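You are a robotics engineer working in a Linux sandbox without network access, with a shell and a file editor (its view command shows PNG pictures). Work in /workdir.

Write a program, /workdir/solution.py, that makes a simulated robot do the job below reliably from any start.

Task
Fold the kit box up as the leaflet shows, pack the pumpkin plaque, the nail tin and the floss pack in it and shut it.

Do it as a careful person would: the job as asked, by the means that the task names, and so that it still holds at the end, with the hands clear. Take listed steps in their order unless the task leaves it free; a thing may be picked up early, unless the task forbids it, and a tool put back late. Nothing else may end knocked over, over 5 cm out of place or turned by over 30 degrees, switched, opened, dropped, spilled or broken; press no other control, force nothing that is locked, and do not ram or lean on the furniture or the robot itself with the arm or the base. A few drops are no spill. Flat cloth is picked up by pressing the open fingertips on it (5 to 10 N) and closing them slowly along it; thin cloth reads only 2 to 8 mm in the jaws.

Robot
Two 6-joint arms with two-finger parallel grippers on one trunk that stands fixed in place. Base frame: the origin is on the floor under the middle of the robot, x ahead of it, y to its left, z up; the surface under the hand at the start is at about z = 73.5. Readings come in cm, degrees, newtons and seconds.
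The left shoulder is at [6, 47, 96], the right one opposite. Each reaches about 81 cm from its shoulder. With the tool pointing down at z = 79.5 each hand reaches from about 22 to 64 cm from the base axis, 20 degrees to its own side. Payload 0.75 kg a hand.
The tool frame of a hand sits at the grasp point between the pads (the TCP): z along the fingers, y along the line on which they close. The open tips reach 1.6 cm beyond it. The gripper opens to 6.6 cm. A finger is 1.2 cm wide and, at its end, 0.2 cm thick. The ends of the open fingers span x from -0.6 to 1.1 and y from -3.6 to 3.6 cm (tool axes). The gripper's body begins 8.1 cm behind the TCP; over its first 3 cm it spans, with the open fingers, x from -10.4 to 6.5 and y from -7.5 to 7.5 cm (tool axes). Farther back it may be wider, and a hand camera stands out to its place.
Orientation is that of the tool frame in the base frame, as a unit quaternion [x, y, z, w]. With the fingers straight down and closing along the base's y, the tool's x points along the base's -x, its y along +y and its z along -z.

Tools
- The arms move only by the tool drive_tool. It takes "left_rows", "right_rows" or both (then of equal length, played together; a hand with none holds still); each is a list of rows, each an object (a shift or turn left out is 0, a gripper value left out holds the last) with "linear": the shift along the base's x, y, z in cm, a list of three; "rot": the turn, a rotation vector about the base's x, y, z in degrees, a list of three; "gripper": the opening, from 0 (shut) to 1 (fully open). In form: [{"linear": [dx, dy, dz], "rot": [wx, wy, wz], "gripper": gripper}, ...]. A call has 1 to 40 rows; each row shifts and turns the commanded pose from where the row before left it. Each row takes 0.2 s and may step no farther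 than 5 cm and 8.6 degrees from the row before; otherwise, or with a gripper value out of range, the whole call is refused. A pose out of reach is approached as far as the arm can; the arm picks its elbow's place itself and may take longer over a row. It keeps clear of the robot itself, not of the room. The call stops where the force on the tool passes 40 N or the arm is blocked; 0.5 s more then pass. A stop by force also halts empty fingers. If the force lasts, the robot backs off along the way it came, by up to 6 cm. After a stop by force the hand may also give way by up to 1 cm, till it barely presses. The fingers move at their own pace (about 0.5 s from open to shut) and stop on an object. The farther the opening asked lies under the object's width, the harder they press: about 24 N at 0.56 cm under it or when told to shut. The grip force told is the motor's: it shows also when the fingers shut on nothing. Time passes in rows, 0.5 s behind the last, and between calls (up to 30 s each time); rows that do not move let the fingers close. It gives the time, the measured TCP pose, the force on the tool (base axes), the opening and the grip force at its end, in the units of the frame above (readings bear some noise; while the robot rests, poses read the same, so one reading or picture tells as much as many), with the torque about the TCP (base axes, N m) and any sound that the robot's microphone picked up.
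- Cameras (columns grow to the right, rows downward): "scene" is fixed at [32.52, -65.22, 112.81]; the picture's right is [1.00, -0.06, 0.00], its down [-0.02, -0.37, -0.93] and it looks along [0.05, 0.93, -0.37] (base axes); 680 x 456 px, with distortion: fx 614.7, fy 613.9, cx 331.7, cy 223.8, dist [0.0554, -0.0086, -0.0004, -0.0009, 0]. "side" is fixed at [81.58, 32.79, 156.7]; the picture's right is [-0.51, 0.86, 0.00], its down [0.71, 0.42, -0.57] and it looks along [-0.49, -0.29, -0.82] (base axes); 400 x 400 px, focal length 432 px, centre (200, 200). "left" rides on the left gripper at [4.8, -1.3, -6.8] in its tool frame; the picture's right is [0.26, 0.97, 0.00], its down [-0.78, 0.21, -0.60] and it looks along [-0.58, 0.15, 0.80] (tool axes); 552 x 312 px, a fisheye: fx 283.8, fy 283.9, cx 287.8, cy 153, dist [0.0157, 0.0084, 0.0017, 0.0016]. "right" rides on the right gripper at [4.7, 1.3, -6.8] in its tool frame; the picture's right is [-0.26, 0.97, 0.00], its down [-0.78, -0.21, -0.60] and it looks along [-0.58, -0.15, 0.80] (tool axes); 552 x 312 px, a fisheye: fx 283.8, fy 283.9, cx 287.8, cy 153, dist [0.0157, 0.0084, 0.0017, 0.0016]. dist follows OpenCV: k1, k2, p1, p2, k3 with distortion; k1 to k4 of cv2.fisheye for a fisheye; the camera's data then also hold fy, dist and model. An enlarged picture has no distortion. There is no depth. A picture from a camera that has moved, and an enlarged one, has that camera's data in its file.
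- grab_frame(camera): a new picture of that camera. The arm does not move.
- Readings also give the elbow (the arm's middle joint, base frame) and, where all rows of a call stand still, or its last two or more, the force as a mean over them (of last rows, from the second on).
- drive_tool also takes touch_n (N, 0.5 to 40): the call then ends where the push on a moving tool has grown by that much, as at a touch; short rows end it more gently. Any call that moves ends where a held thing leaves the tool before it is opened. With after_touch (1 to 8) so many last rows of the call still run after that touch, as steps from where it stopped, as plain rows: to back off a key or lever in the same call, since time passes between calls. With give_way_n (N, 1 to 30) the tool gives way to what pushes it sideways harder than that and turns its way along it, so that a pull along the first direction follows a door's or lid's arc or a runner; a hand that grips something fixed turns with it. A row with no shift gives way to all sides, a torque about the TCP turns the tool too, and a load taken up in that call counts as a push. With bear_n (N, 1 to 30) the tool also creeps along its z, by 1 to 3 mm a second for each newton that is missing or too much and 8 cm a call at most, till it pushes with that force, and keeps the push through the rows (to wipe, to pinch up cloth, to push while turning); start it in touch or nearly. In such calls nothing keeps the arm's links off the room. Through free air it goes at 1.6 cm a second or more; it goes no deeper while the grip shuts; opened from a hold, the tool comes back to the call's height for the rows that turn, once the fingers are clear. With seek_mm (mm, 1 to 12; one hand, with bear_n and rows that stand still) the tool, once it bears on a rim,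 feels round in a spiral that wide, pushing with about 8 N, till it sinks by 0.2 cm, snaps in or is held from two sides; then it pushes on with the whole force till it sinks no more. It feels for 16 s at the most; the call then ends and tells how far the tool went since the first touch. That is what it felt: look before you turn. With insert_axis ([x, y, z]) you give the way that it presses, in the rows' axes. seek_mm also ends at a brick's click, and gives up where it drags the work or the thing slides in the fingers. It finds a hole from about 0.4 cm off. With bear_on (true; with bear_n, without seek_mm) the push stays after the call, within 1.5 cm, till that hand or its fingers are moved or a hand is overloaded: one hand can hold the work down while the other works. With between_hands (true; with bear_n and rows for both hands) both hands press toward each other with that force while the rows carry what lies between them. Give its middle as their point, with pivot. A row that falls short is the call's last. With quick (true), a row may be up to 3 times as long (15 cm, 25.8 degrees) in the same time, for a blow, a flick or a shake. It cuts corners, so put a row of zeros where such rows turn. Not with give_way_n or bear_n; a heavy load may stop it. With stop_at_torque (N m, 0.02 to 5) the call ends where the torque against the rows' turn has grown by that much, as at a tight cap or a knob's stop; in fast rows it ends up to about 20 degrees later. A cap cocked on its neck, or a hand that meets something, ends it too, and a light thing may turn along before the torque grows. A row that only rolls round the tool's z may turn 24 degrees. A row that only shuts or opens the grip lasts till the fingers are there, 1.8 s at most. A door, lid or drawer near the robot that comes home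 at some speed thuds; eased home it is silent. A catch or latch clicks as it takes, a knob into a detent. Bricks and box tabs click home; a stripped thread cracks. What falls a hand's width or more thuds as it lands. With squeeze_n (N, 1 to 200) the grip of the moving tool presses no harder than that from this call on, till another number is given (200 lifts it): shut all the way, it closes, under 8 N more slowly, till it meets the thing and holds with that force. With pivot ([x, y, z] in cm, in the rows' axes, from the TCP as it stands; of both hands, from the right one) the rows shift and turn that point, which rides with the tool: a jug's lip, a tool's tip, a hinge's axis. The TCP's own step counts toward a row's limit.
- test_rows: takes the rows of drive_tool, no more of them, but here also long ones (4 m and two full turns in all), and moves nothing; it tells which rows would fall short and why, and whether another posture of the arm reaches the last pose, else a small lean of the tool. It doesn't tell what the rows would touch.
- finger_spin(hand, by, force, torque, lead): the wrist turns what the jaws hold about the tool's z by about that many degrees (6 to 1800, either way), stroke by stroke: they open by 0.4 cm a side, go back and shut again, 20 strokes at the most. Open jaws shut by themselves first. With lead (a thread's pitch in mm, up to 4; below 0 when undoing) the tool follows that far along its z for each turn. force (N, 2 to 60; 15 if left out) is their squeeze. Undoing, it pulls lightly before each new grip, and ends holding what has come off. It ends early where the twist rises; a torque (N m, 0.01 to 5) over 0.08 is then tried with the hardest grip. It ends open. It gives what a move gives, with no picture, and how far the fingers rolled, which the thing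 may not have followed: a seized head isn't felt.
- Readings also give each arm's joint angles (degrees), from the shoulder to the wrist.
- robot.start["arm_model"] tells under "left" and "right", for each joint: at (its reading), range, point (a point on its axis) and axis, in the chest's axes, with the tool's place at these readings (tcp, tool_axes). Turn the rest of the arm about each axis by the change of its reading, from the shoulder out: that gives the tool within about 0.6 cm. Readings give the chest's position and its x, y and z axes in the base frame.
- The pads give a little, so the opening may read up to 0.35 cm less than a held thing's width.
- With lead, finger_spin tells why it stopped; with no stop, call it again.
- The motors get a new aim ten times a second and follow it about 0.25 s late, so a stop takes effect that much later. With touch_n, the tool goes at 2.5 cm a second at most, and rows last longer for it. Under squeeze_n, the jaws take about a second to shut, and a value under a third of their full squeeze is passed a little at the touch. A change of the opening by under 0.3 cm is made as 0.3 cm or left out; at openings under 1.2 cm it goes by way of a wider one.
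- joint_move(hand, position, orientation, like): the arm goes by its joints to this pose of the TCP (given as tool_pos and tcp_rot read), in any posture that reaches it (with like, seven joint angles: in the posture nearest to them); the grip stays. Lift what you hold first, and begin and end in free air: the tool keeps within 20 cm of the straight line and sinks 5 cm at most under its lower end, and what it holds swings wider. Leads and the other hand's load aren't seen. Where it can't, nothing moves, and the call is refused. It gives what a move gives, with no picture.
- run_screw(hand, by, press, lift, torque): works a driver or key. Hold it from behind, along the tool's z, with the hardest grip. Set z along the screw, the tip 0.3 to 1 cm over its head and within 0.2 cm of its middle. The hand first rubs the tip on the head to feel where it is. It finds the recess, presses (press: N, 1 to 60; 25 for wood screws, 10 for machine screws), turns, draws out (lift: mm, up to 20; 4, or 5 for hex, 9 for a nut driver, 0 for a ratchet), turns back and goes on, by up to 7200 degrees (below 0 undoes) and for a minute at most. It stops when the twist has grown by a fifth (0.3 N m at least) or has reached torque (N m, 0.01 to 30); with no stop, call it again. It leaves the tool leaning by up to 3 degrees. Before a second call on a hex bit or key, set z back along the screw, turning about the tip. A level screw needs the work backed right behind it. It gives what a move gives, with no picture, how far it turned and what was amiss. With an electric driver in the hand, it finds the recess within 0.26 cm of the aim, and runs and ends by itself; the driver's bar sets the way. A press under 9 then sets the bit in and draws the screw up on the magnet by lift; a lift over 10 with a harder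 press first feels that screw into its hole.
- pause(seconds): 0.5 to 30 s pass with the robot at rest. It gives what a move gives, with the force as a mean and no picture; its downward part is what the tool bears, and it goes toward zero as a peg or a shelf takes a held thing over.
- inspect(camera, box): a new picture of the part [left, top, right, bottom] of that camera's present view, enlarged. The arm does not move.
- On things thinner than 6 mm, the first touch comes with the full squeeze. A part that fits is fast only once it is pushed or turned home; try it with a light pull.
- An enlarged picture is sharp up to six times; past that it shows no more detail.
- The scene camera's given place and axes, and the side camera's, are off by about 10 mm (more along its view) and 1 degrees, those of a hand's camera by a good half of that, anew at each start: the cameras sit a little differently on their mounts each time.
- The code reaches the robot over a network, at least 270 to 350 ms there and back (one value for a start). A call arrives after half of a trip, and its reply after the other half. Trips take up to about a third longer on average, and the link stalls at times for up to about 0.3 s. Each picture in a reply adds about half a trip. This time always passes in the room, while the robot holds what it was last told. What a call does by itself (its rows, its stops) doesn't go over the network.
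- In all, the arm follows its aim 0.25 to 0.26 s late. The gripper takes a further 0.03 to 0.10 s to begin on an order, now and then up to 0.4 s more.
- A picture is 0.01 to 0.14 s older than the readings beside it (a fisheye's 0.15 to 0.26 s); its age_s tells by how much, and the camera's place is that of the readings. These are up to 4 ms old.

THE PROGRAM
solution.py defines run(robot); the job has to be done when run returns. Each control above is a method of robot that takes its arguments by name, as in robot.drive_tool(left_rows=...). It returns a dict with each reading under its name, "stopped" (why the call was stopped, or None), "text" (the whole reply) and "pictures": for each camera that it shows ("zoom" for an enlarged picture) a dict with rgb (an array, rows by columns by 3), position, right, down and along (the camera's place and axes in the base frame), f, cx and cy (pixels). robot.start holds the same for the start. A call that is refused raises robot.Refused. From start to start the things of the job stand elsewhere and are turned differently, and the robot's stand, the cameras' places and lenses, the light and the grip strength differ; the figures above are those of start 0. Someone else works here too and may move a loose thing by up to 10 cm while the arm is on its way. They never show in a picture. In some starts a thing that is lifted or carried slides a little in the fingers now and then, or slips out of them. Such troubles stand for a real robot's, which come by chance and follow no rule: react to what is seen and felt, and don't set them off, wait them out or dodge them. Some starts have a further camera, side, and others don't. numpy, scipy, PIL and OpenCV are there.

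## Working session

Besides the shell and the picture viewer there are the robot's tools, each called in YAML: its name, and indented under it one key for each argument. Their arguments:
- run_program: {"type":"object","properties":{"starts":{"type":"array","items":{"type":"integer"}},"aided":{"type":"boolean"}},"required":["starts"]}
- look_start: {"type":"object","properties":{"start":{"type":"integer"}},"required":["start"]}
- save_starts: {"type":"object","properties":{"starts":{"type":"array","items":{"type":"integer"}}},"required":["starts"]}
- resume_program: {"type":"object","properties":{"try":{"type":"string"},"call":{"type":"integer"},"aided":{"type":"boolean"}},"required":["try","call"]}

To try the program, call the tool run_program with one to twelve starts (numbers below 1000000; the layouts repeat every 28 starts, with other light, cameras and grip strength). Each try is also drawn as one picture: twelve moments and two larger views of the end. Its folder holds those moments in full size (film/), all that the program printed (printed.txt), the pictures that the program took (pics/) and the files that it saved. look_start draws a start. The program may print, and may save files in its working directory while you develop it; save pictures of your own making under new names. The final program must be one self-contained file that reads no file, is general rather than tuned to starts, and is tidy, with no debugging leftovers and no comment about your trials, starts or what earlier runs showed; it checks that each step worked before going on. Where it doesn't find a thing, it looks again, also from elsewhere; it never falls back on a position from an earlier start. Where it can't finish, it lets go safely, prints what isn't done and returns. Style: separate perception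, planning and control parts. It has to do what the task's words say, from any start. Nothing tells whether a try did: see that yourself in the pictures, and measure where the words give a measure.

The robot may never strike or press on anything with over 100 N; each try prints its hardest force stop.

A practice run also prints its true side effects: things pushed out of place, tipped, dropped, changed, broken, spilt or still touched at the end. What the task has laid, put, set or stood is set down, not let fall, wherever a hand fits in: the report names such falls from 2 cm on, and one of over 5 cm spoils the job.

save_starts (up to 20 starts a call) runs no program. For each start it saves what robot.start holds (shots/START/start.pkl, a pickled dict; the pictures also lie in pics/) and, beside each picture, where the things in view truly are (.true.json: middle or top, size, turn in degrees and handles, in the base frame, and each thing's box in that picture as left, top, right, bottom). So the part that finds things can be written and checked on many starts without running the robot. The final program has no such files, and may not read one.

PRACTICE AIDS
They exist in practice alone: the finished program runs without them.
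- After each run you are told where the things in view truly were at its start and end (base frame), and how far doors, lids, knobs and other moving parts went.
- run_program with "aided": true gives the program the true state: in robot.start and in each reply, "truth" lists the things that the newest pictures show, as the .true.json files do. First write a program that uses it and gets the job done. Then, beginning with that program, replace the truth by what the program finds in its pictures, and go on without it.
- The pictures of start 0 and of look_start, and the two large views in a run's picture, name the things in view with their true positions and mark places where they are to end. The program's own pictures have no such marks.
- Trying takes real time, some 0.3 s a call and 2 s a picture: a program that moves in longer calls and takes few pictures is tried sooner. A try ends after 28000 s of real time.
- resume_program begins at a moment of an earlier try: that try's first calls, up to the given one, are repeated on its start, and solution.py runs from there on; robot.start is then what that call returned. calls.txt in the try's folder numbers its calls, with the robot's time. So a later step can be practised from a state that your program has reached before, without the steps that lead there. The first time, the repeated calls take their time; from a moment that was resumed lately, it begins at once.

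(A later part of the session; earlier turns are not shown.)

```bash
cd /workdir && cat src/e_arm.py src/g_ctrl.py
```

```text
# ---------------------------------------------------------------- the arms' geometry
# An arm is 'left' or 'right'. Its hand's pose is that of the frame between the fingers' ends, with the tool's axes.
SIGN = {'left': -1, 'right': 1}
UPPER_ARM, UPPER_BEND, FOREARM, WRIST_TO_TCP = 30.59, 11.23, 30.0, 20.0
ENDS = frame(origin=(0.36, 0, 1.41))
OPEN, FINGER_HALF_WIDTH = 6.6, 0.48
JOINT_RANGE = np.array([[-175, -104, 2, -175, 0, -175], [175, 70, 178, 175, 126, 175]])


def shoulder(side):
    return np.array([6.0, -47.0 * SIGN[side], 96.0])


def links(side, q):
    """Axes of the six joints, a point on each, and the hand's pose."""
    s, top = SIGN[side], shoulder(side)
    swing = turn(Z, s * q[0])
    forearm = swing @ turn(Y, q[1] + q[2])
    rolled = forearm @ turn(Z, s * q[3])
    hand = rolled @ turn(Y, q[4]) @ turn(Z, s * q[5])
    elbow = top + swing @ turn(Y, q[1] + UPPER_BEND)[:, 2] * UPPER_ARM
    wrist = elbow + forearm[:, 2] * FOREARM
    axes = np.array([s * Z, swing[:, 1], swing[:, 1], s * forearm[:, 2], rolled[:, 1], s * hand[:, 2]])
    return axes, np.array([top, top, elbow, wrist, wrist, wrist]), frame(hand, wrist + hand[:, 2] * WRIST_TO_TCP) @ ENDS


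def joint_angles(side, hand):
    """The joints for a pose of the hand; beyond reach, those of the stretched arm."""
    s = SIGN[side]
    wrist = apply(hand @ inv(ENDS), -WRIST_TO_TCP * Z) - shoulder(side)
    span = np.linalg.norm(wrist)
    rise, drop = (np.degrees(np.arccos(np.clip((a * a + span * span - b * b) / (2 * a * span), -1, 1)))
                  for a, b in ((UPPER_ARM, FOREARM), (FOREARM, UPPER_ARM)))
    swing, slant = np.degrees([np.arctan2(wrist[1], wrist[0]), np.arctan2(np.hypot(*wrist[:2]), wrist[2])])
    rest = (turn(Z, swing) @ turn(Y, slant + drop)).T @ hand[:3, :3]
    roll, bend, spin = np.degrees([np.arctan2(rest[1, 2], rest[0, 2]), np.arccos(np.clip(rest[2, 2], -1, 1)),
                                   np.arctan2(rest[2, 1], -rest[2, 0])])
    return np.array([s * swing, slant - rise - UPPER_BEND, rise + drop + UPPER_BEND, s * roll, bend, s * spin])


def weight_levers(q):
    """How far out the elbow's and the shoulder's load hangs, for 1 at about half a metre."""
    forearm = np.sin(np.radians(q[1] + q[2]))
    return np.array([(UPPER_ARM * np.sin(np.radians(q[1] + UPPER_BEND)) + FOREARM * forearm) / 50, forearm])


# Balls (x, y, z, radius) round the hand that the robot keeps clear of its own beam.
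HAND_BALLS = np.array([(x, s * y, z, r) for s in (-1, 1) for x, y, z, r in (
    (-0.2, 3.2, -2.7, 2.5), (-0.2, 3.3, -7.0, 3.8), (-0.3, 4.3, -10.3, 4.3), (-9.4, 1.1, -12.1, 3.2),
    (-6.0, 0.0, -13.0, 3.0), (4.6, 1.1, -9.4, 2.4), (2.9, 0.0, -13.2, 3.4))])
BEAM_EDGE, BEAM_TOP, BEAM_BOTTOM, FOOT_RADIUS = 17.0, 82.5, 77.5, 11.0


def leeway(side, q):
    """How far the arm is from its joints' ends, its singular poses and the robot's body; about in cm."""
    centres = apply(links(side, q)[2], HAND_BALLS[:, :3])
    beam = np.hypot(np.maximum(centres[:, 0] - BEAM_EDGE, 0), np.maximum(centres[:, 2] - BEAM_TOP, 0))
    beam += np.minimum(centres[:, 0] - BEAM_EDGE, 0) * (centres[:, 2] < BEAM_TOP)
    foot = np.linalg.norm((centres - shoulder(side))[:, :2], axis=1) - FOOT_RADIUS
    joints = np.minimum(q - (-170, -100, 26, -160, 9, -170), (170, 68, 172, 160, 122, 170) - q) / 4
    return min(joints.min(), (np.minimum(beam, foot) - HAND_BALLS[:, 3]).min() - 0.6)


def downward(yaw=0.0, lean=0.0, toward=0.0):
    """The hand's axes: fingers down and closing along y turned by yaw, then leant with the wrist toward that heading."""
    return turn(turn(Z, toward)[:, 1], lean) @ turn(Z, yaw) @ np.diag([-1.0, 1, -1])


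def finger_hull(sign, opening):
    depth = np.linspace(0, 8.5, 7)[:, None]
    edges = [((-0.5, 0, 0), (-0.36, 0.06, -1)), ((0.5, 0, 0), (0.25, 0.06, -1)),
             ((-0.5, 0.2, 0), (-0.36, 0.5, -1)), ((0.5, 0.2, 0), (0.25, 0.5, -1))]
    return (np.vstack([start + depth * way for start, way in edges]) + Y * opening / 2) * (1, sign, 1)


def finger_outline():
    """Points on the open fingers' outline near their ends, as the hand's camera sees it, and its direction there."""
    depth, across = np.linspace(0.3, 2.5, 8)[:, None], np.linspace(-0.3, 0.3, 4)[:, None]
    far, near = np.array([-0.35, 0.095, -1]), np.array([0.197, 0.45, -1])
    points = np.vstack([depth * far - 0.485 * X, across * X, depth * near + (0.485, 0.2, 0)]) + 3.26 * Y
    ways = np.vstack([0 * depth - far, 0 * across + X, 0 * depth + near])
    return np.vstack([points, points * (1, -1, 1)]), np.vstack([ways, ways * (-1, 1, -1)])


# ---------------------------------------------------------------- perception: calibrating an arm and its camera
class Calibration:
    """Errors of the joints' readings (6), the camera's mount (6), the arm's height (1) and its sag (2).

    The anchor ties the arm's frame to that of the other arm.
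    """
    SPREAD = np.array([0.01, 1, 1, 2.5, 2, 2] + [0.7] * 3 + [0.6] * 3 + [0.2, 0.4, 0.4])

    def __init__(self, side, lens, errors=np.zeros(15), anchor=np.eye(4)):
        self.side, self.nominal_lens, self.errors, self.anchor = side, lens, errors, anchor
        self.lens, self.stand = lens @ twist(errors[6:12]), anchor @ frame(origin=errors[12] * Z)

    def anchored(self, shift):
        return Calibration(self.side, self.nominal_lens, self.errors, shift @ self.anchor)

    def offsets(self, q):
        return self.errors[:6] + np.r_[0, self.errors[13:] * weight_levers(q), 0, 0, 0]

    def hand(self, q):
        """The hand's true pose at these readings."""
        return self.stand @ links(self.side, q + self.offsets(q))[2]

    def readings(self, hand):
        q = joint_angles(self.side, inv(self.stand) @ hand)
        return q - self.offsets(q)

    def joints_of(self, view):
        return joint_angles(self.side, view.pose @ inv(self.nominal_lens))

    def camera(self, view):
        return self.hand(self.joints_of(view)) @ self.lens

    def finger_pixels(self, view):
        points, ways = finger_outline()
        pixels, ahead = (view.pixels(apply(inv(self.lens), p)) for p in (points, points + 0.01 * ways))
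        return pixels, unit(ahead - pixels) @ [[0, -1], [1, 0]]

    def finger_edges(self, view, reach):
        """Where the picture goes from dark finger to bright ground near each point of the outline."""
        pixels, across = self.finger_pixels(view)
        steps = np.arange(-reach, reach + 0.1, 0.25)
        slope = gaussian_filter1d(view.sample(pixels[:, None] + across[:, None] * steps[:, None]).mean(-1), 3, order=1)
        return pixels + across * steps[slope.argmax(1)][:, None]

    def refined(self, sightings, box, fingers=None):
        """The calibration and the box's pose that explain the sightings (joints, camera in the box frame, covariance).

        fingers is a view of the open fingers against a bright ground. Also gives each sighting's misfit.
        """
        roots = [np.linalg.cholesky(inv(covariance + np.diag([0.06] * 3 + [0.12] * 3) ** 2)).T for *_, covariance in sightings]

        def unpack(x):
            return Calibration(self.side, self.nominal_lens, x[:15], self.anchor), box @ frame(turn(Z, x[17]), (*x[15:17], 0))

        def misses(x, edges):
            trial, pose = unpack(x)
            parts = [root @ untwist(inv(pose @ camera) @ trial.hand(q) @ trial.lens)
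                     for (q, camera, _), root in zip(sightings, roots)]
            if edges is not None:
                pixels, across = trial.finger_pixels(fingers)
                parts.append(np.sum((pixels - edges) * across, 1) / 0.7)
            return np.concatenate(parts + [x / np.r_[self.SPREAD, 5, 5, 10]])

        x = np.r_[self.errors, 0, 0, 0]
        for reach in (None, None, None) if fingers is None else (None, 14, 14, 10, 6, 4, 3):
            edges = reach and unpack(x)[0].finger_edges(fingers, reach)
            miss = misses(x, edges)
            jacobian = np.stack([misses(x + 1e-4 * e, edges) - miss for e in np.eye(18)], 1) * 1e4
            step = 0 * x
            for robust in (np.inf, 8, 4, 3, 2):
                weight = 1 / (1 + ((miss + jacobian @ step) / robust) ** 2)
                weight[-18:] = 1
                step = -np.linalg.solve(jacobian.T @ (jacobian * weight[:, None]), jacobian.T @ (weight * miss))
            x = x + step
        return *unpack(x), np.linalg.norm(misses(x, None)[:-18].reshape(-1, 6), axis=1)


# ---------------------------------------------------------------- control
class Trouble(Exception):
    """A step did not go as planned; the caller may look again and retry."""


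# A way point: the hand's pose, the opening asked (cm), and the force (N) that the hand's point 'at' shall exert.
Step = namedtuple('Step', 'pose opening push at', defaults=(None, np.zeros(3), np.zeros(3)))


class Link:
    """The robot, with its newest readings."""

    def __init__(self, robot):
        self.robot, self.readings = robot, robot.start

    def call(self, tool, **arguments):
        try:
            self.readings = getattr(self.robot, tool)(**arguments)
        except self.robot.Refused as refusal:
            raise Trouble(f'{tool} was refused: {refusal}') from None
        return self.readings

    def picture(self, camera):
        return View(self.robot.grab_frame(camera=camera)['pictures'][camera])


class Arm:
    """Drives one hand to true poses, making up for calibration, sag, friction and the joints' softness."""
    STIFFNESS = np.array([0.75, 5, 4, 1, 2, 0.5])
    FRICTION = np.array([0.02, 0.75, 0.38, 0.1, 0.2, 0.1])

    def __init__(self, link, side):
        self.link, self.side = link, side
        self.calibration = Calibration(side, inv(self.told_pose()) @ View(link.robot.start['pictures'][side]).pose)
        self.squeeze = 200
        self.restart(self.told_pose())
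        self.resync()

    def reading(self, name):
        return np.array(self.link.readings[f'{self.side}_{name}'], float)

    def told_pose(self):
        return frame(Rotation.from_quat(self.reading('tcp_rot')).as_matrix(), self.reading('tool_pos')) @ ENDS

    def pose(self):
        return self.calibration.hand(joint_angles(self.side, self.told_pose()))

    def aim(self):
        return self.calibration.hand(self.q)

    def opening(self):
        return float(self.reading('grip_width'))

    def force(self):
        """The force that the world exerts on the hand."""
        return self.reading('mean force' if f'{self.side}_mean force' in self.link.readings else 'ft_force')

    def torque_about(self, point):
        """The world's torque on the hand (N m) about a point given in the hand's frame."""
        lever = self.told_pose()[:3, :3] @ (-ENDS[:3, 3] - point) / 100
        return self.reading('ft_torque') + np.cross(lever, self.reading('ft_force'))

    def restart(self, sent):
        """Go on from where the hand is, with this as the pose that the motors were last given."""
        self.sent, self.q = sent, joint_angles(self.side, self.told_pose())
        self.drag, self.strain, self.push, self.excess = np.zeros(6), np.zeros(6), np.zeros(3), np.zeros(3)

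    def command(self, q):
        sag = np.r_[0, np.array([1.22, 0.42]) * weight_levers(q), 0, 0.08, 0]
        friction = self.FRICTION * self.drag * np.interp(np.linalg.norm(self.push), (0, 10), (1, 0.45))
        return links(self.side, q - sag + friction + self.strain)[2]

    def resync(self):
        """In free air: give the motors an absolute pose, so that their aim is known exactly."""
        self.restart(self.sent)
        tcp = self.command(self.q) @ inv(ENDS)
        self.link.call('joint_move', hand=self.side, position=tcp[:3, 3].tolist(),
                       orientation=Rotation.from_matrix(tcp[:3, :3]).as_quat().tolist(),
                       like=self.reading('joint angles').tolist())
        self.sent = tcp @ ENDS

    def trim(self):
        """In free air: take what is left of the tracking error into the next rows."""
        self.sent = self.command(joint_angles(self.side, self.told_pose()))

    def row(self, step):
        q = self.calibration.readings(step.pose)
        axes, points, hand = links(self.side, q)
        strain = np.sum(axes * np.cross(apply(hand, step.at) - points, step.push), 1) / 100 / self.STIFFNESS
        self.drag = np.clip(self.drag + (q - self.q + 0.3 * (strain - self.strain)) / 0.06, -1, 1)
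        self.q, self.strain, self.push = q, strain, np.asarray(step.push, float)
        before, self.sent = self.sent @ inv(ENDS), self.command(q)
        after = self.sent @ inv(ENDS)
        row = {'linear': (after - before)[:3, 3].tolist(), 'rot': rotvec(after[:3, :3] @ before[:3, :3].T).tolist()}
        return row if step.opening is None else {**row, 'gripper': float(np.clip(step.opening / OPEN, 0, 1))}

    def move(self, *steps, speed=2.5, spin=6.0, rest=0, squeeze=None, carrying=False):
        """Go straight through the way points (speed in cm and spin in degrees a row), then rest for so many rows."""
        way, start, push = [], self.aim(), self.push
        for step in steps:
            swing = rotvec(step.pose[:3, :3] @ start[:3, :3].T)
            first, last = apply(start, step.at), apply(step.pose, step.at)
            count = int(np.ceil(max(np.linalg.norm(last - first) / speed, np.linalg.norm(swing) / spin,
                                    np.linalg.norm(step.push - push) / 8, 0.5) - 0.01))
            for part in np.arange(1, count + 1) / count:
                axes = turn(swing, part) @ start[:3, :3]
                pose = frame(axes, first + part * (last - first) - axes @ step.at)
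                way.append(step._replace(pose=pose, push=push + part * (step.push - push)))
            start, push = step.pose, step.push
        way += way[-1:] * rest
        while way:
            way = way[self.send(way[:40], squeeze, carrying):]

    def send(self, way, squeeze, carrying):
        """Drive one row per way point; gives the number that were done."""
        options = {} if squeeze in (None, self.squeeze) else {'squeeze_n': squeeze}
        self.squeeze = squeeze or self.squeeze
        reply = self.link.call('drive_tool', **{self.side + '_rows': [self.row(step) for step in way]}, **options)
        stop, short = reply['stopped'], [reply[key] for key in reply if 'out of reach' in key]
        if not stop and not short:
            return len(way)
        self.restart(self.told_pose())
        let_go = stop and re.search(r'row (\d+).*held thing', stop)
        if let_go and not carrying:
            return max(int(let_go[1]) - 1, 1)
        if not stop:
            self.trim()
        raise Trouble(f'the {self.side} hand fell short: {stop or short[0]}')

    def bear(self, *steps, **options):
        """Move while pressing on something; what the force then reads beyond the push is eased in later steps."""
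        self.move(*[step._replace(push=step.push + self.excess) for step in steps], **options)
        self.excess = np.clip(self.excess + 0.6 * Z * (self.force() + steps[-1].push), -7, 7)

    def travel(self, pose, opening=None, floor=TABLE + 14):
        """Rise to the floor's height, swing over by the joints, and go straight down to the pose."""
        start = self.aim()
        over = [frame(origin=max(floor - p[2, 3], 0) * Z) @ p for p in (start, pose)]
        first, last = (self.calibration.readings(p) for p in over)
        way = [self.calibration.hand(first + part * (last - first)) for part in np.linspace(0, 1, 9)[1:-1]]
        way = [frame(origin=max(floor - p[2, 3], 0) * Z) @ p for p in way]
        self.move(Step(over[0]), *[Step(p, opening) for p in way + [over[1], pose]], speed=3.2, spin=6.5, rest=1, squeeze=200)

    def can_reach(self, pose, margin=2.0):
        q = self.calibration.readings(pose)
        return bool(np.all(q > JOINT_RANGE[0] + margin) and np.all(q < JOINT_RANGE[1] - margin) and q[2] > 24)

    def leeway(self, poses):
        """The least leeway on the way through these poses; a joint that would pass its end leaves none."""
        qs = np.array([self.calibration.readings(pose) for pose in poses])
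        return -5.0 if np.any(np.abs(np.diff(qs, axis=0)) > 180) else min(leeway(self.side, q) for q in qs)

    def viewpoint(self, target, axes, distance, toward=(0, -0.1, 1)):
        """The hand's pose from which its camera sees the target in that direction, so far away."""
        return frame(axes, target - axes @ apply(self.calibration.lens, distance * unit(np.array(toward, float))))

    def look(self, margin=5):
        """A picture with the fingers masked, and the camera's true pose."""
        view = self.link.picture(self.side)
        for sign in (-1, 1):
            view.hide(apply(inv(self.calibration.lens), finger_hull(sign, self.opening())), margin)
        return view, self.calibration.camera(view)
```

```bash
cd /workdir && cat src/c_view.py src/d_fit.py src/h_crease.py src/k_job.py
```

```text
# ---------------------------------------------------------------- perception: pictures
class View:
    """A picture with its lens model; pose takes camera coordinates to the base frame, as the robot tells it."""

    def __init__(self, picture):
        self.rgb = np.asarray(picture['rgb'], np.float32)
        self.pose = frame(np.column_stack([picture[k] for k in ('right', 'down', 'along')]), picture['position'])
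        self.focal = np.array([picture['f'], picture.get('fy', picture['f'])])
        self.centre = np.array([picture['cx'], picture['cy']])
        self.fisheye = picture.get('model') == 'fisheye'
        self.dist = np.array(picture.get('dist', np.zeros(5)), float)
        self.size = np.array(self.rgb.shape[1::-1])
        self.hidden = np.zeros(self.rgb.shape[:2], np.uint8)

    def pixels(self, points):
        x, y, z = np.moveaxis(points, -1, 0)
        k = self.dist
        if self.fisheye:
            r = np.hypot(x, y) + 1e-9
            t = np.minimum(np.arctan2(r, z), 1.5)
            scale = t * np.polyval([k[3], k[2], k[1], k[0], 1], t * t) / r
        else:
            z = np.maximum(z, 1e-3)
            scale = np.polyval([k[4], k[1], k[0], 1], np.minimum((x * x + y * y) / (z * z), 1)) / z
        return np.stack([x * scale, y * scale], -1) * self.focal + self.centre

    def rays(self, pixels):
        flat = (np.asarray(pixels, float) - self.centre) / self.focal
        r = np.linalg.norm(flat, axis=-1, keepdims=True) + 1e-9
        k, t = self.dist, r
        terms = [k[3], k[2], k[1], k[0], 1] if self.fisheye else [k[4], k[1], k[0], 1]
        for _ in range(8):
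            t = r / np.polyval(terms, t * t)
        t = t if self.fisheye else np.arctan(t)
        return np.concatenate([flat / r * np.sin(t), np.cos(t)], -1)

    def sees(self, pixels, margin=3):
        inside = np.all((pixels >= margin) & (pixels <= self.size - 1 - margin), -1)
        u, v = np.moveaxis(np.clip(pixels, 0, self.size - 1).round().astype(int), -1, 0)
        return inside & (self.hidden[v, u] == 0)

    def sample(self, pixels):
        if pixels.size == 0:
            return np.zeros(pixels.shape[:-1] + (3,), np.float32)
        return cv2.remap(self.rgb, pixels.astype(np.float32), None, cv2.INTER_LINEAR, borderMode=cv2.BORDER_REPLICATE)

    def hide(self, points, margin=5):
        """Leave out the part of the picture that the hull of these points (camera coordinates) covers."""
        hull = cv2.convexHull(self.pixels(points).round().astype(np.int32))
        cv2.fillConvexPoly(self.hidden, hull, 1)
        cv2.polylines(self.hidden, [hull], True, 1, 2 * margin)


# ---------------------------------------------------------------- perception: fitting the box to a picture
def card_colour(rgb):
    """About 0 for grey, white and green, 0.1 to 0.25 for the card."""
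    return (rgb[..., 0] - rgb[..., 2]) / (rgb.sum(-1) + 40)


def first_hit(eye, points, frames):
    """Where the ray from the eye through each point first meets card (1 at the point), per panel."""
    hits = np.full((len(PANELS), len(points)), np.inf)
    for row, (name, panel) in zip(hits, PANELS.items()):
        back = inv(frames[name])
        start = apply(back, eye)
        way = apply(back, points) - start
        t = (np.sign(start[2]) * HALF_CARD - start[2]) / (way[:, 2] + 1e-9)
        met = (t > 0) & panel.holds(start[:2] + t[:, None] * way[:, :2])
        row[met] = t[met]
    return hits


class Rims:
    """The rims of the card's faces that a camera (pose in the box frame) should see, as points in its picture."""

    def __init__(self, view, camera, angles, only=None):
        frames, eye = panel_frames(angles), camera[:3, 3]
        keep = np.ones(len(EDGE_OWNER), bool) if only is None else np.isin(EDGE_OWNER, only)
        owner = EDGE_OWNER[keep]
        poses = np.array(list(frames.values()))[owner]
        normal, face = np.einsum('nij,nj->ni', poses[:, :3, :3], EDGE_NORMAL[keep]), poses[:, :3, 2]
        middle = np.einsum('nij,nj->ni', poses[:, :3, :3], EDGE_POINT[keep]) + poses[:, :3, 3]
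        sight = unit(eye - middle)
        facing = np.sum(face * sight, 1)
        points = middle + np.sign(facing)[:, None] * HALF_CARD * face
        pixels, along, out = (view.pixels(apply(inv(camera), points + 0.02 * d))
                              for d in (0, np.cross(face, normal), normal))
        across = unit((along - pixels) @ [[0, 1], [-1, 0]])
        across *= np.sign(np.sum((out - pixels) * across, 1))[:, None]
        keep = view.sees(pixels) & (np.abs(facing) > 0.12)
        hits = first_hit(eye, points[keep], frames)
        hits[owner[keep], np.arange(keep.sum())] = np.inf
        keep[keep] = hits.min(0, initial=np.inf) > 0.99
        self.view, self.owner, self.points = view, owner[keep], points[keep]
        self.pixels, self.across = pixels[keep], across[keep]
        backed = first_hit(eye, (points + 0.15 * normal)[keep], frames).min(0, initial=np.inf) < np.inf
        self.either_way = backed & (np.sum(normal * sight, 1)[keep] < 0.2)

    def measure(self, reach, blur):
        """How far (pixels) from each point the picture has a fitting edge, and its contrast."""
        steps = np.arange(-reach - 4, reach + 4.1, 0.5)
        pixels = self.pixels[:, None] + self.across[:, None] * steps[:, None]
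        rgb = gaussian_filter1d(self.view.sample(pixels), 2 * blur, axis=1)
        slope, inner = -np.gradient(rgb, axis=1)[:, 8:-8] * 5 * blur, rgb[:, 4:-12]
        fall = slope[..., 0]
        contrast = np.where(self.either_way[:, None], np.abs(fall), np.maximum(fall, fall - slope[..., 2]))
        contrast = contrast / (inner[..., 0] + 30) * (card_colour(inner) > 0.035) * self.view.sees(pixels[:, 8:-8])
        steps, rows = steps[8:-8], np.arange(len(pixels))
        peak = (contrast >= np.roll(contrast, 1, 1)) & (contrast >= np.roll(contrast, -1, 1))
        merit = peak * np.sqrt(np.maximum(contrast, 0)) * (1 - 0.6 * (steps / (reach + 1)) ** 2)
        best = merit[:, 1:-1].argmax(1) + 1
        a, b, c = (contrast[rows, best + i] for i in (-1, 0, 1))
        return steps[best] + 0.5 * np.clip(0.5 * (a - c) / (a - 2 * b + c - 1e-9), -1, 1), b * peak[rows, best]


def moved_by(hinge):
    """Numbers of the panels that turn with this hinge."""
    names = [hinge]
    for name, panel in PANELS.items():
        if panel.parent in names:
            names.append(name)
    return [list(PANELS).index(name) for name in names]


def search_angle(view, camera, angles, hinge, low, high):
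    """The angle of one hinge at which the picture shows most of its panels' rims."""
    def merit(angle):
        offset, contrast = Rims(view, camera, {**angles, hinge: angle}, moved_by(hinge)).measure(3, 1.0)
        return np.sum(np.minimum(contrast / 0.15, 1) * np.exp(-(offset / 2.5) ** 2) - 0.3)
    return max(np.arange(low, high + 0.1, 2.0), key=merit)


def fit_rims(view, camera, angles, slack, reach):
    """Move the box and its hinges till the rims lie on the picture's edges.

    slack holds the standard deviations: under 'box' those of the box's twist, under 'camera' those of
    the camera's, else of hinge angles. Gives the two twists, the angles, their covariance, the share
    of the rims that was found and their number.
    """
    hinges = [name for name in slack if name in PANELS]
    prior = 1 / np.r_[slack['box'], slack['camera'], [slack[name] for name in hinges]] ** 2
    x, reaches = np.zeros(len(prior)), [r for r in (40, 30, 20, 14, 9, 6, 4, 3, 2.5) if r <= reach]
    for reach in reaches + [2.5]:
        now = {**angles, **{name: angles.get(name, 0) + d for name, d in zip(hinges, x[12:])}}
        lens = inv(twist(x[:6])) @ camera @ twist(x[6:12])
        rims, frames = Rims(view, lens, now), panel_frames(now)
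        offset, contrast = rims.measure(reach, max(0.8, reach / 12))
        local = apply(inv(lens), rims.points)
        pull = np.stack([np.sum((view.pixels(local + 1e-3 * e) - rims.pixels) * rims.across, 1) for e in np.eye(3)], 1) * 1e3
        pull_box = pull @ lens[:3, :3].T
        columns = [pull_box, np.radians(np.cross(rims.points, pull_box)), -pull, -np.radians(np.cross(local, pull))]
        for name in hinges:
            axis, point = frames[name][:3, :3] @ PANELS[name].axis, apply(frames[name], PANELS[name].hinge)
            columns.append(np.radians(np.cross(rims.points - point, pull_box) @ axis * np.isin(rims.owner, moved_by(name)))[:, None])
        jacobian, scale, step = np.hstack(columns), max(0.7, reach / 5), 0 * x
        for _ in range(6):
            miss = offset - jacobian @ step
            weight = np.clip(contrast / 0.15, 0, 1) * (contrast > 0.04) / (1 + (miss / scale) ** 2) / (2 * scale) ** 2
            information = jacobian.T @ (jacobian * weight[:, None]) + np.diag(prior)
            step = np.linalg.solve(information, jacobian.T @ (weight * offset) - prior * x)
        x = x + step
    found = (np.abs(miss) < 1.5) & (contrast > 0.04)
    now = {**angles, **{name: angles.get(name, 0) + d for name, d in zip(hinges, x[12:])}}
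    return Fit(x[:6], x[6:12], now, inv(information), found.sum() / max(len(found), 1), int(found.sum()))


Fit = namedtuple('Fit', 'box camera angles covariance share count')


def on_table(view, camera, xs, ys, height):
    """The picture as it falls on a level plane: colours over the grid xs by ys, and where it is seen."""
    grid = np.stack(np.meshgrid(xs, ys, [height], indexing='ij'), -1)[:, :, 0]
    local = apply(inv(camera), grid)
    pixels = view.pixels(local)
    return view.sample(pixels), view.sees(pixels) & (local[..., 2] > 1)


def find_blank(views):
    """The flat blank's pose, to a centimetre or two, from (view, camera pose) pairs; and the share of it that showed."""
    xs, ys = np.arange(-15.0, 100), np.arange(-45.0, 85)
    votes = np.zeros((len(xs), len(ys)), np.float32)
    for view, camera in views:
        rgb, seen = on_table(view, camera, xs, ys, TABLE + 2 * HALF_CARD)
        votes += seen * np.where((card_colour(rgb) > 0.06) & (rgb[..., 0] > 1.04 * rgb[..., 1]), 1, -1)
    grid = np.stack(np.meshgrid(*[np.arange(-36.0, 37)] * 2, indexing='ij'), -1).reshape(-1, 2)
    best = (-np.inf, None)
    for yaw in range(-180, 180, 3):
        flat = grid @ turn(Z, yaw)[:2, :2]
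        shape = np.any([p.holds(flat) for p in PANELS.values()], 0).reshape(73, 73).astype(np.float32)
        ring = cv2.dilate(shape, np.ones((5, 5))) - shape
        score = cv2.matchTemplate(np.clip(votes, -1, 1), shape - 0.5 * ring, cv2.TM_CCORR) / shape.sum()
        i, j = np.unravel_index(score.argmax(), score.shape)
        if score[i, j] > best[0]:
            best = (score[i, j], lying(xs[i + 36], ys[j + 36], yaw))
    return best[1], best[0]


def lying(x, y, yaw):
    """The frame of the box when it lies on the table there."""
    return frame(turn(Z, yaw), (x, y, TABLE + HALF_CARD))


def place_of(pose):
    return np.array([pose[0, 3], pose[1, 3], np.degrees(np.arctan2(pose[1, 0], pose[0, 0]))])


# ---------------------------------------------------------------- planning: strokes that fold a panel up from the table
FLOOR = 0.2
FACE_LEAN = 5.0


def set_after(angle):
    """The angle that a crease springs back to."""
    return max(0.62 * (angle - 14), 0)


class Crease:
    """Poses of a hand that works across a hinge whose parent panel lies flat.

    The inner finger stands on the parent, inset from the hinge, and holds the blank down; the outer one
    moves the panel. The hand leans inward about the inner finger's end. flip tells which finger is the inner one.
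    """

    def __init__(self, box, hinge, flip):
        panel = PANELS[hinge]
        self.frame = box @ frame(np.column_stack([-panel.outward, np.cross(Z, -panel.outward), Z]), panel.hinge)
        self.flip, self.depth = flip, panel.depth

    def step(self, inset, lean, opening, asked=None, press=0, height=FLOOR, skew=0):
        axes = turn(Y, lean) @ turn(Z, skew) @ turn(X, skew) @ downward(-90 * self.flip)
        at = np.array([-FINGER_HALF_WIDTH * np.sign(skew), opening / 2, 0]) * self.flip
        return Step(self.frame @ frame(axes, (inset, 0, height) - axes @ at), asked, -press * Z, at)

    def inset_for(self, angle):
        """The widest inset at which the open fingers take the panel between them."""
        out, up = self.depth * np.cos(np.radians(angle)), self.depth * np.sin(np.radians(angle))
        return min(6.15 - out - 0.1 * (angle > 5), self.depth + 0.7)

    def closing_way(self, inset, first, last, max_lean):
        """Angles, leans and openings by which the outer finger takes the panel from first as near to last as it can."""
        way, inner = [], np.array([inset, FLOOR])
        for angle in np.linspace(first, last, int((last - first) / 5) + 2):
            c, s = np.cos(np.radians(angle)), np.sin(np.radians(angle))
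            along, outward = np.array([-c, s]), np.array([-s, -c])
            tip, edge = (r * along + HALF_CARD * outward - inner for r in (2.8, self.depth))
            lean = np.clip(min(angle - 72, np.degrees(np.arctan2(tip[1], -tip[0]))), 0, max_lean)
            closing, finger = turn(Z, -lean)[:2, :2].T
            opening = -edge @ closing - edge @ finger * np.tan(np.radians(FACE_LEAN))
            if angle - lean > 90 - FACE_LEAN:
                opening = (inner @ outward - HALF_CARD) / (closing @ outward)
                if (inner - opening * closing) @ along < 2.0 or edge @ closing > -0.2:
                    break
            way.append((angle, lean, opening))
        return way


# ---------------------------------------------------------------- the job
class Job:
    def __init__(self, robot):
        self.link = Link(robot)
        self.left, self.right = Arm(self.link, 'left'), Arm(self.link, 'right')
        self.box, self.angles = None, {}

    def park(self, arm):
        arm.travel(frame(downward(), (33, 32 * -SIGN[arm.side], TABLE + 26)), OPEN)

    def find_box(self):
        views = []
        for y, lean in ((14, 22), (26, 28), (2, 15)):
            self.left.travel(frame(downward(0, lean, 0), (31, y, TABLE + 26)), OPEN)
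            views.append(self.left.look(25))
            self.box, share = find_blank(views)
            if share > 0.55:
                return
        raise Trouble('the blank was not found')

    def calibrate(self, arm, target, attitudes):
        """Find the errors of an arm and its camera from pictures of the flat blank; gives the blank's pose as it sees it."""
        box, sightings, views = self.box, [], []
        for index, attitude in enumerate(attitudes):
            pose = arm.viewpoint(apply(box, target), downward(*attitude), 30 if index == 0 else 24, (0, -0.15, 1))
            while not arm.can_reach(pose):
                pose[:3, 3] += unit(shoulder(arm.side) + 20 * X - pose[:3, 3])
            arm.travel(pose, OPEN, floor=TABLE + 10)
            view, camera = arm.look(25)
            camera = inv(box) @ camera
            fit = fit_rims(view, camera, self.angles, {'box': [1e-3] * 6, 'camera': [1.5] * 3 + [4] * 3}, 40 if index < 3 else 20)
            views.append(view)
            if fit.share > 0.75 and fit.count > 80:
                sightings.append((arm.calibration.joints_of(view), camera @ twist(fit.camera), fit.covariance[6:12, 6:12]))
                arm.calibration, box, _ = arm.calibration.refined(sightings, box)
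        if len(sightings) < 4:
            raise Trouble(f'the {arm.side} camera saw too little of the blank')
        views[0].rgb = np.percentile([view.rgb for view in views], 85, axis=0).astype(np.float32)
        arm.calibration, box, misfit = arm.calibration.refined(sightings, box, views[0])
        note('calibrated', arm.side, arm.calibration.errors.round(1), misfit.round(1), place_of(box))
        return box

    def set_up(self):
        self.park(self.right)
        self.find_box()
        self.box = self.calibrate(self.left, (0, 2, 0), [
            (0, 20, 0), (60, 20, 80), (0, 35, 90), (0, 15, -90), (-90, 30, 0), (-90, 30, 180), (-170, 20, 170)])
        self.park(self.left)
        seen = self.calibrate(self.right, (0, -8, 0), [
            (0, 25, -90), (50, 5, -120), (90, 25, -120), (140, 15, 180), (90, 10, 0), (-30, 35, -120)])
        self.right.calibration = self.right.calibration.anchored(self.box @ inv(seen))
        self.park(self.right)

    def observe(self, arm, ranges=None, shift=1.0):
        """Update the box's pose from a picture, and the angles of the hinges named, each within its range."""
        view, camera = arm.look()
        ranges = ranges or {}
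        slack = {'box': [shift, shift, 1e-3, 1e-3, 1e-3, 4 * shift], 'camera': [0.08] * 3 + [0.15] * 3}
        for hinge, (low, high) in ranges.items():
            self.angles[hinge] = search_angle(view, inv(self.box) @ camera, self.angles, hinge, low, high)
            slack[hinge] = 8
        fit = fit_rims(view, inv(self.box) @ camera, self.angles, slack, 20)
        self.box, self.angles = self.box @ twist(fit.box), fit.angles
        note('seen', place_of(self.box), {k: round(self.angles[k], 1) for k in ranges}, round(fit.share, 2), fit.count)
        return fit
```

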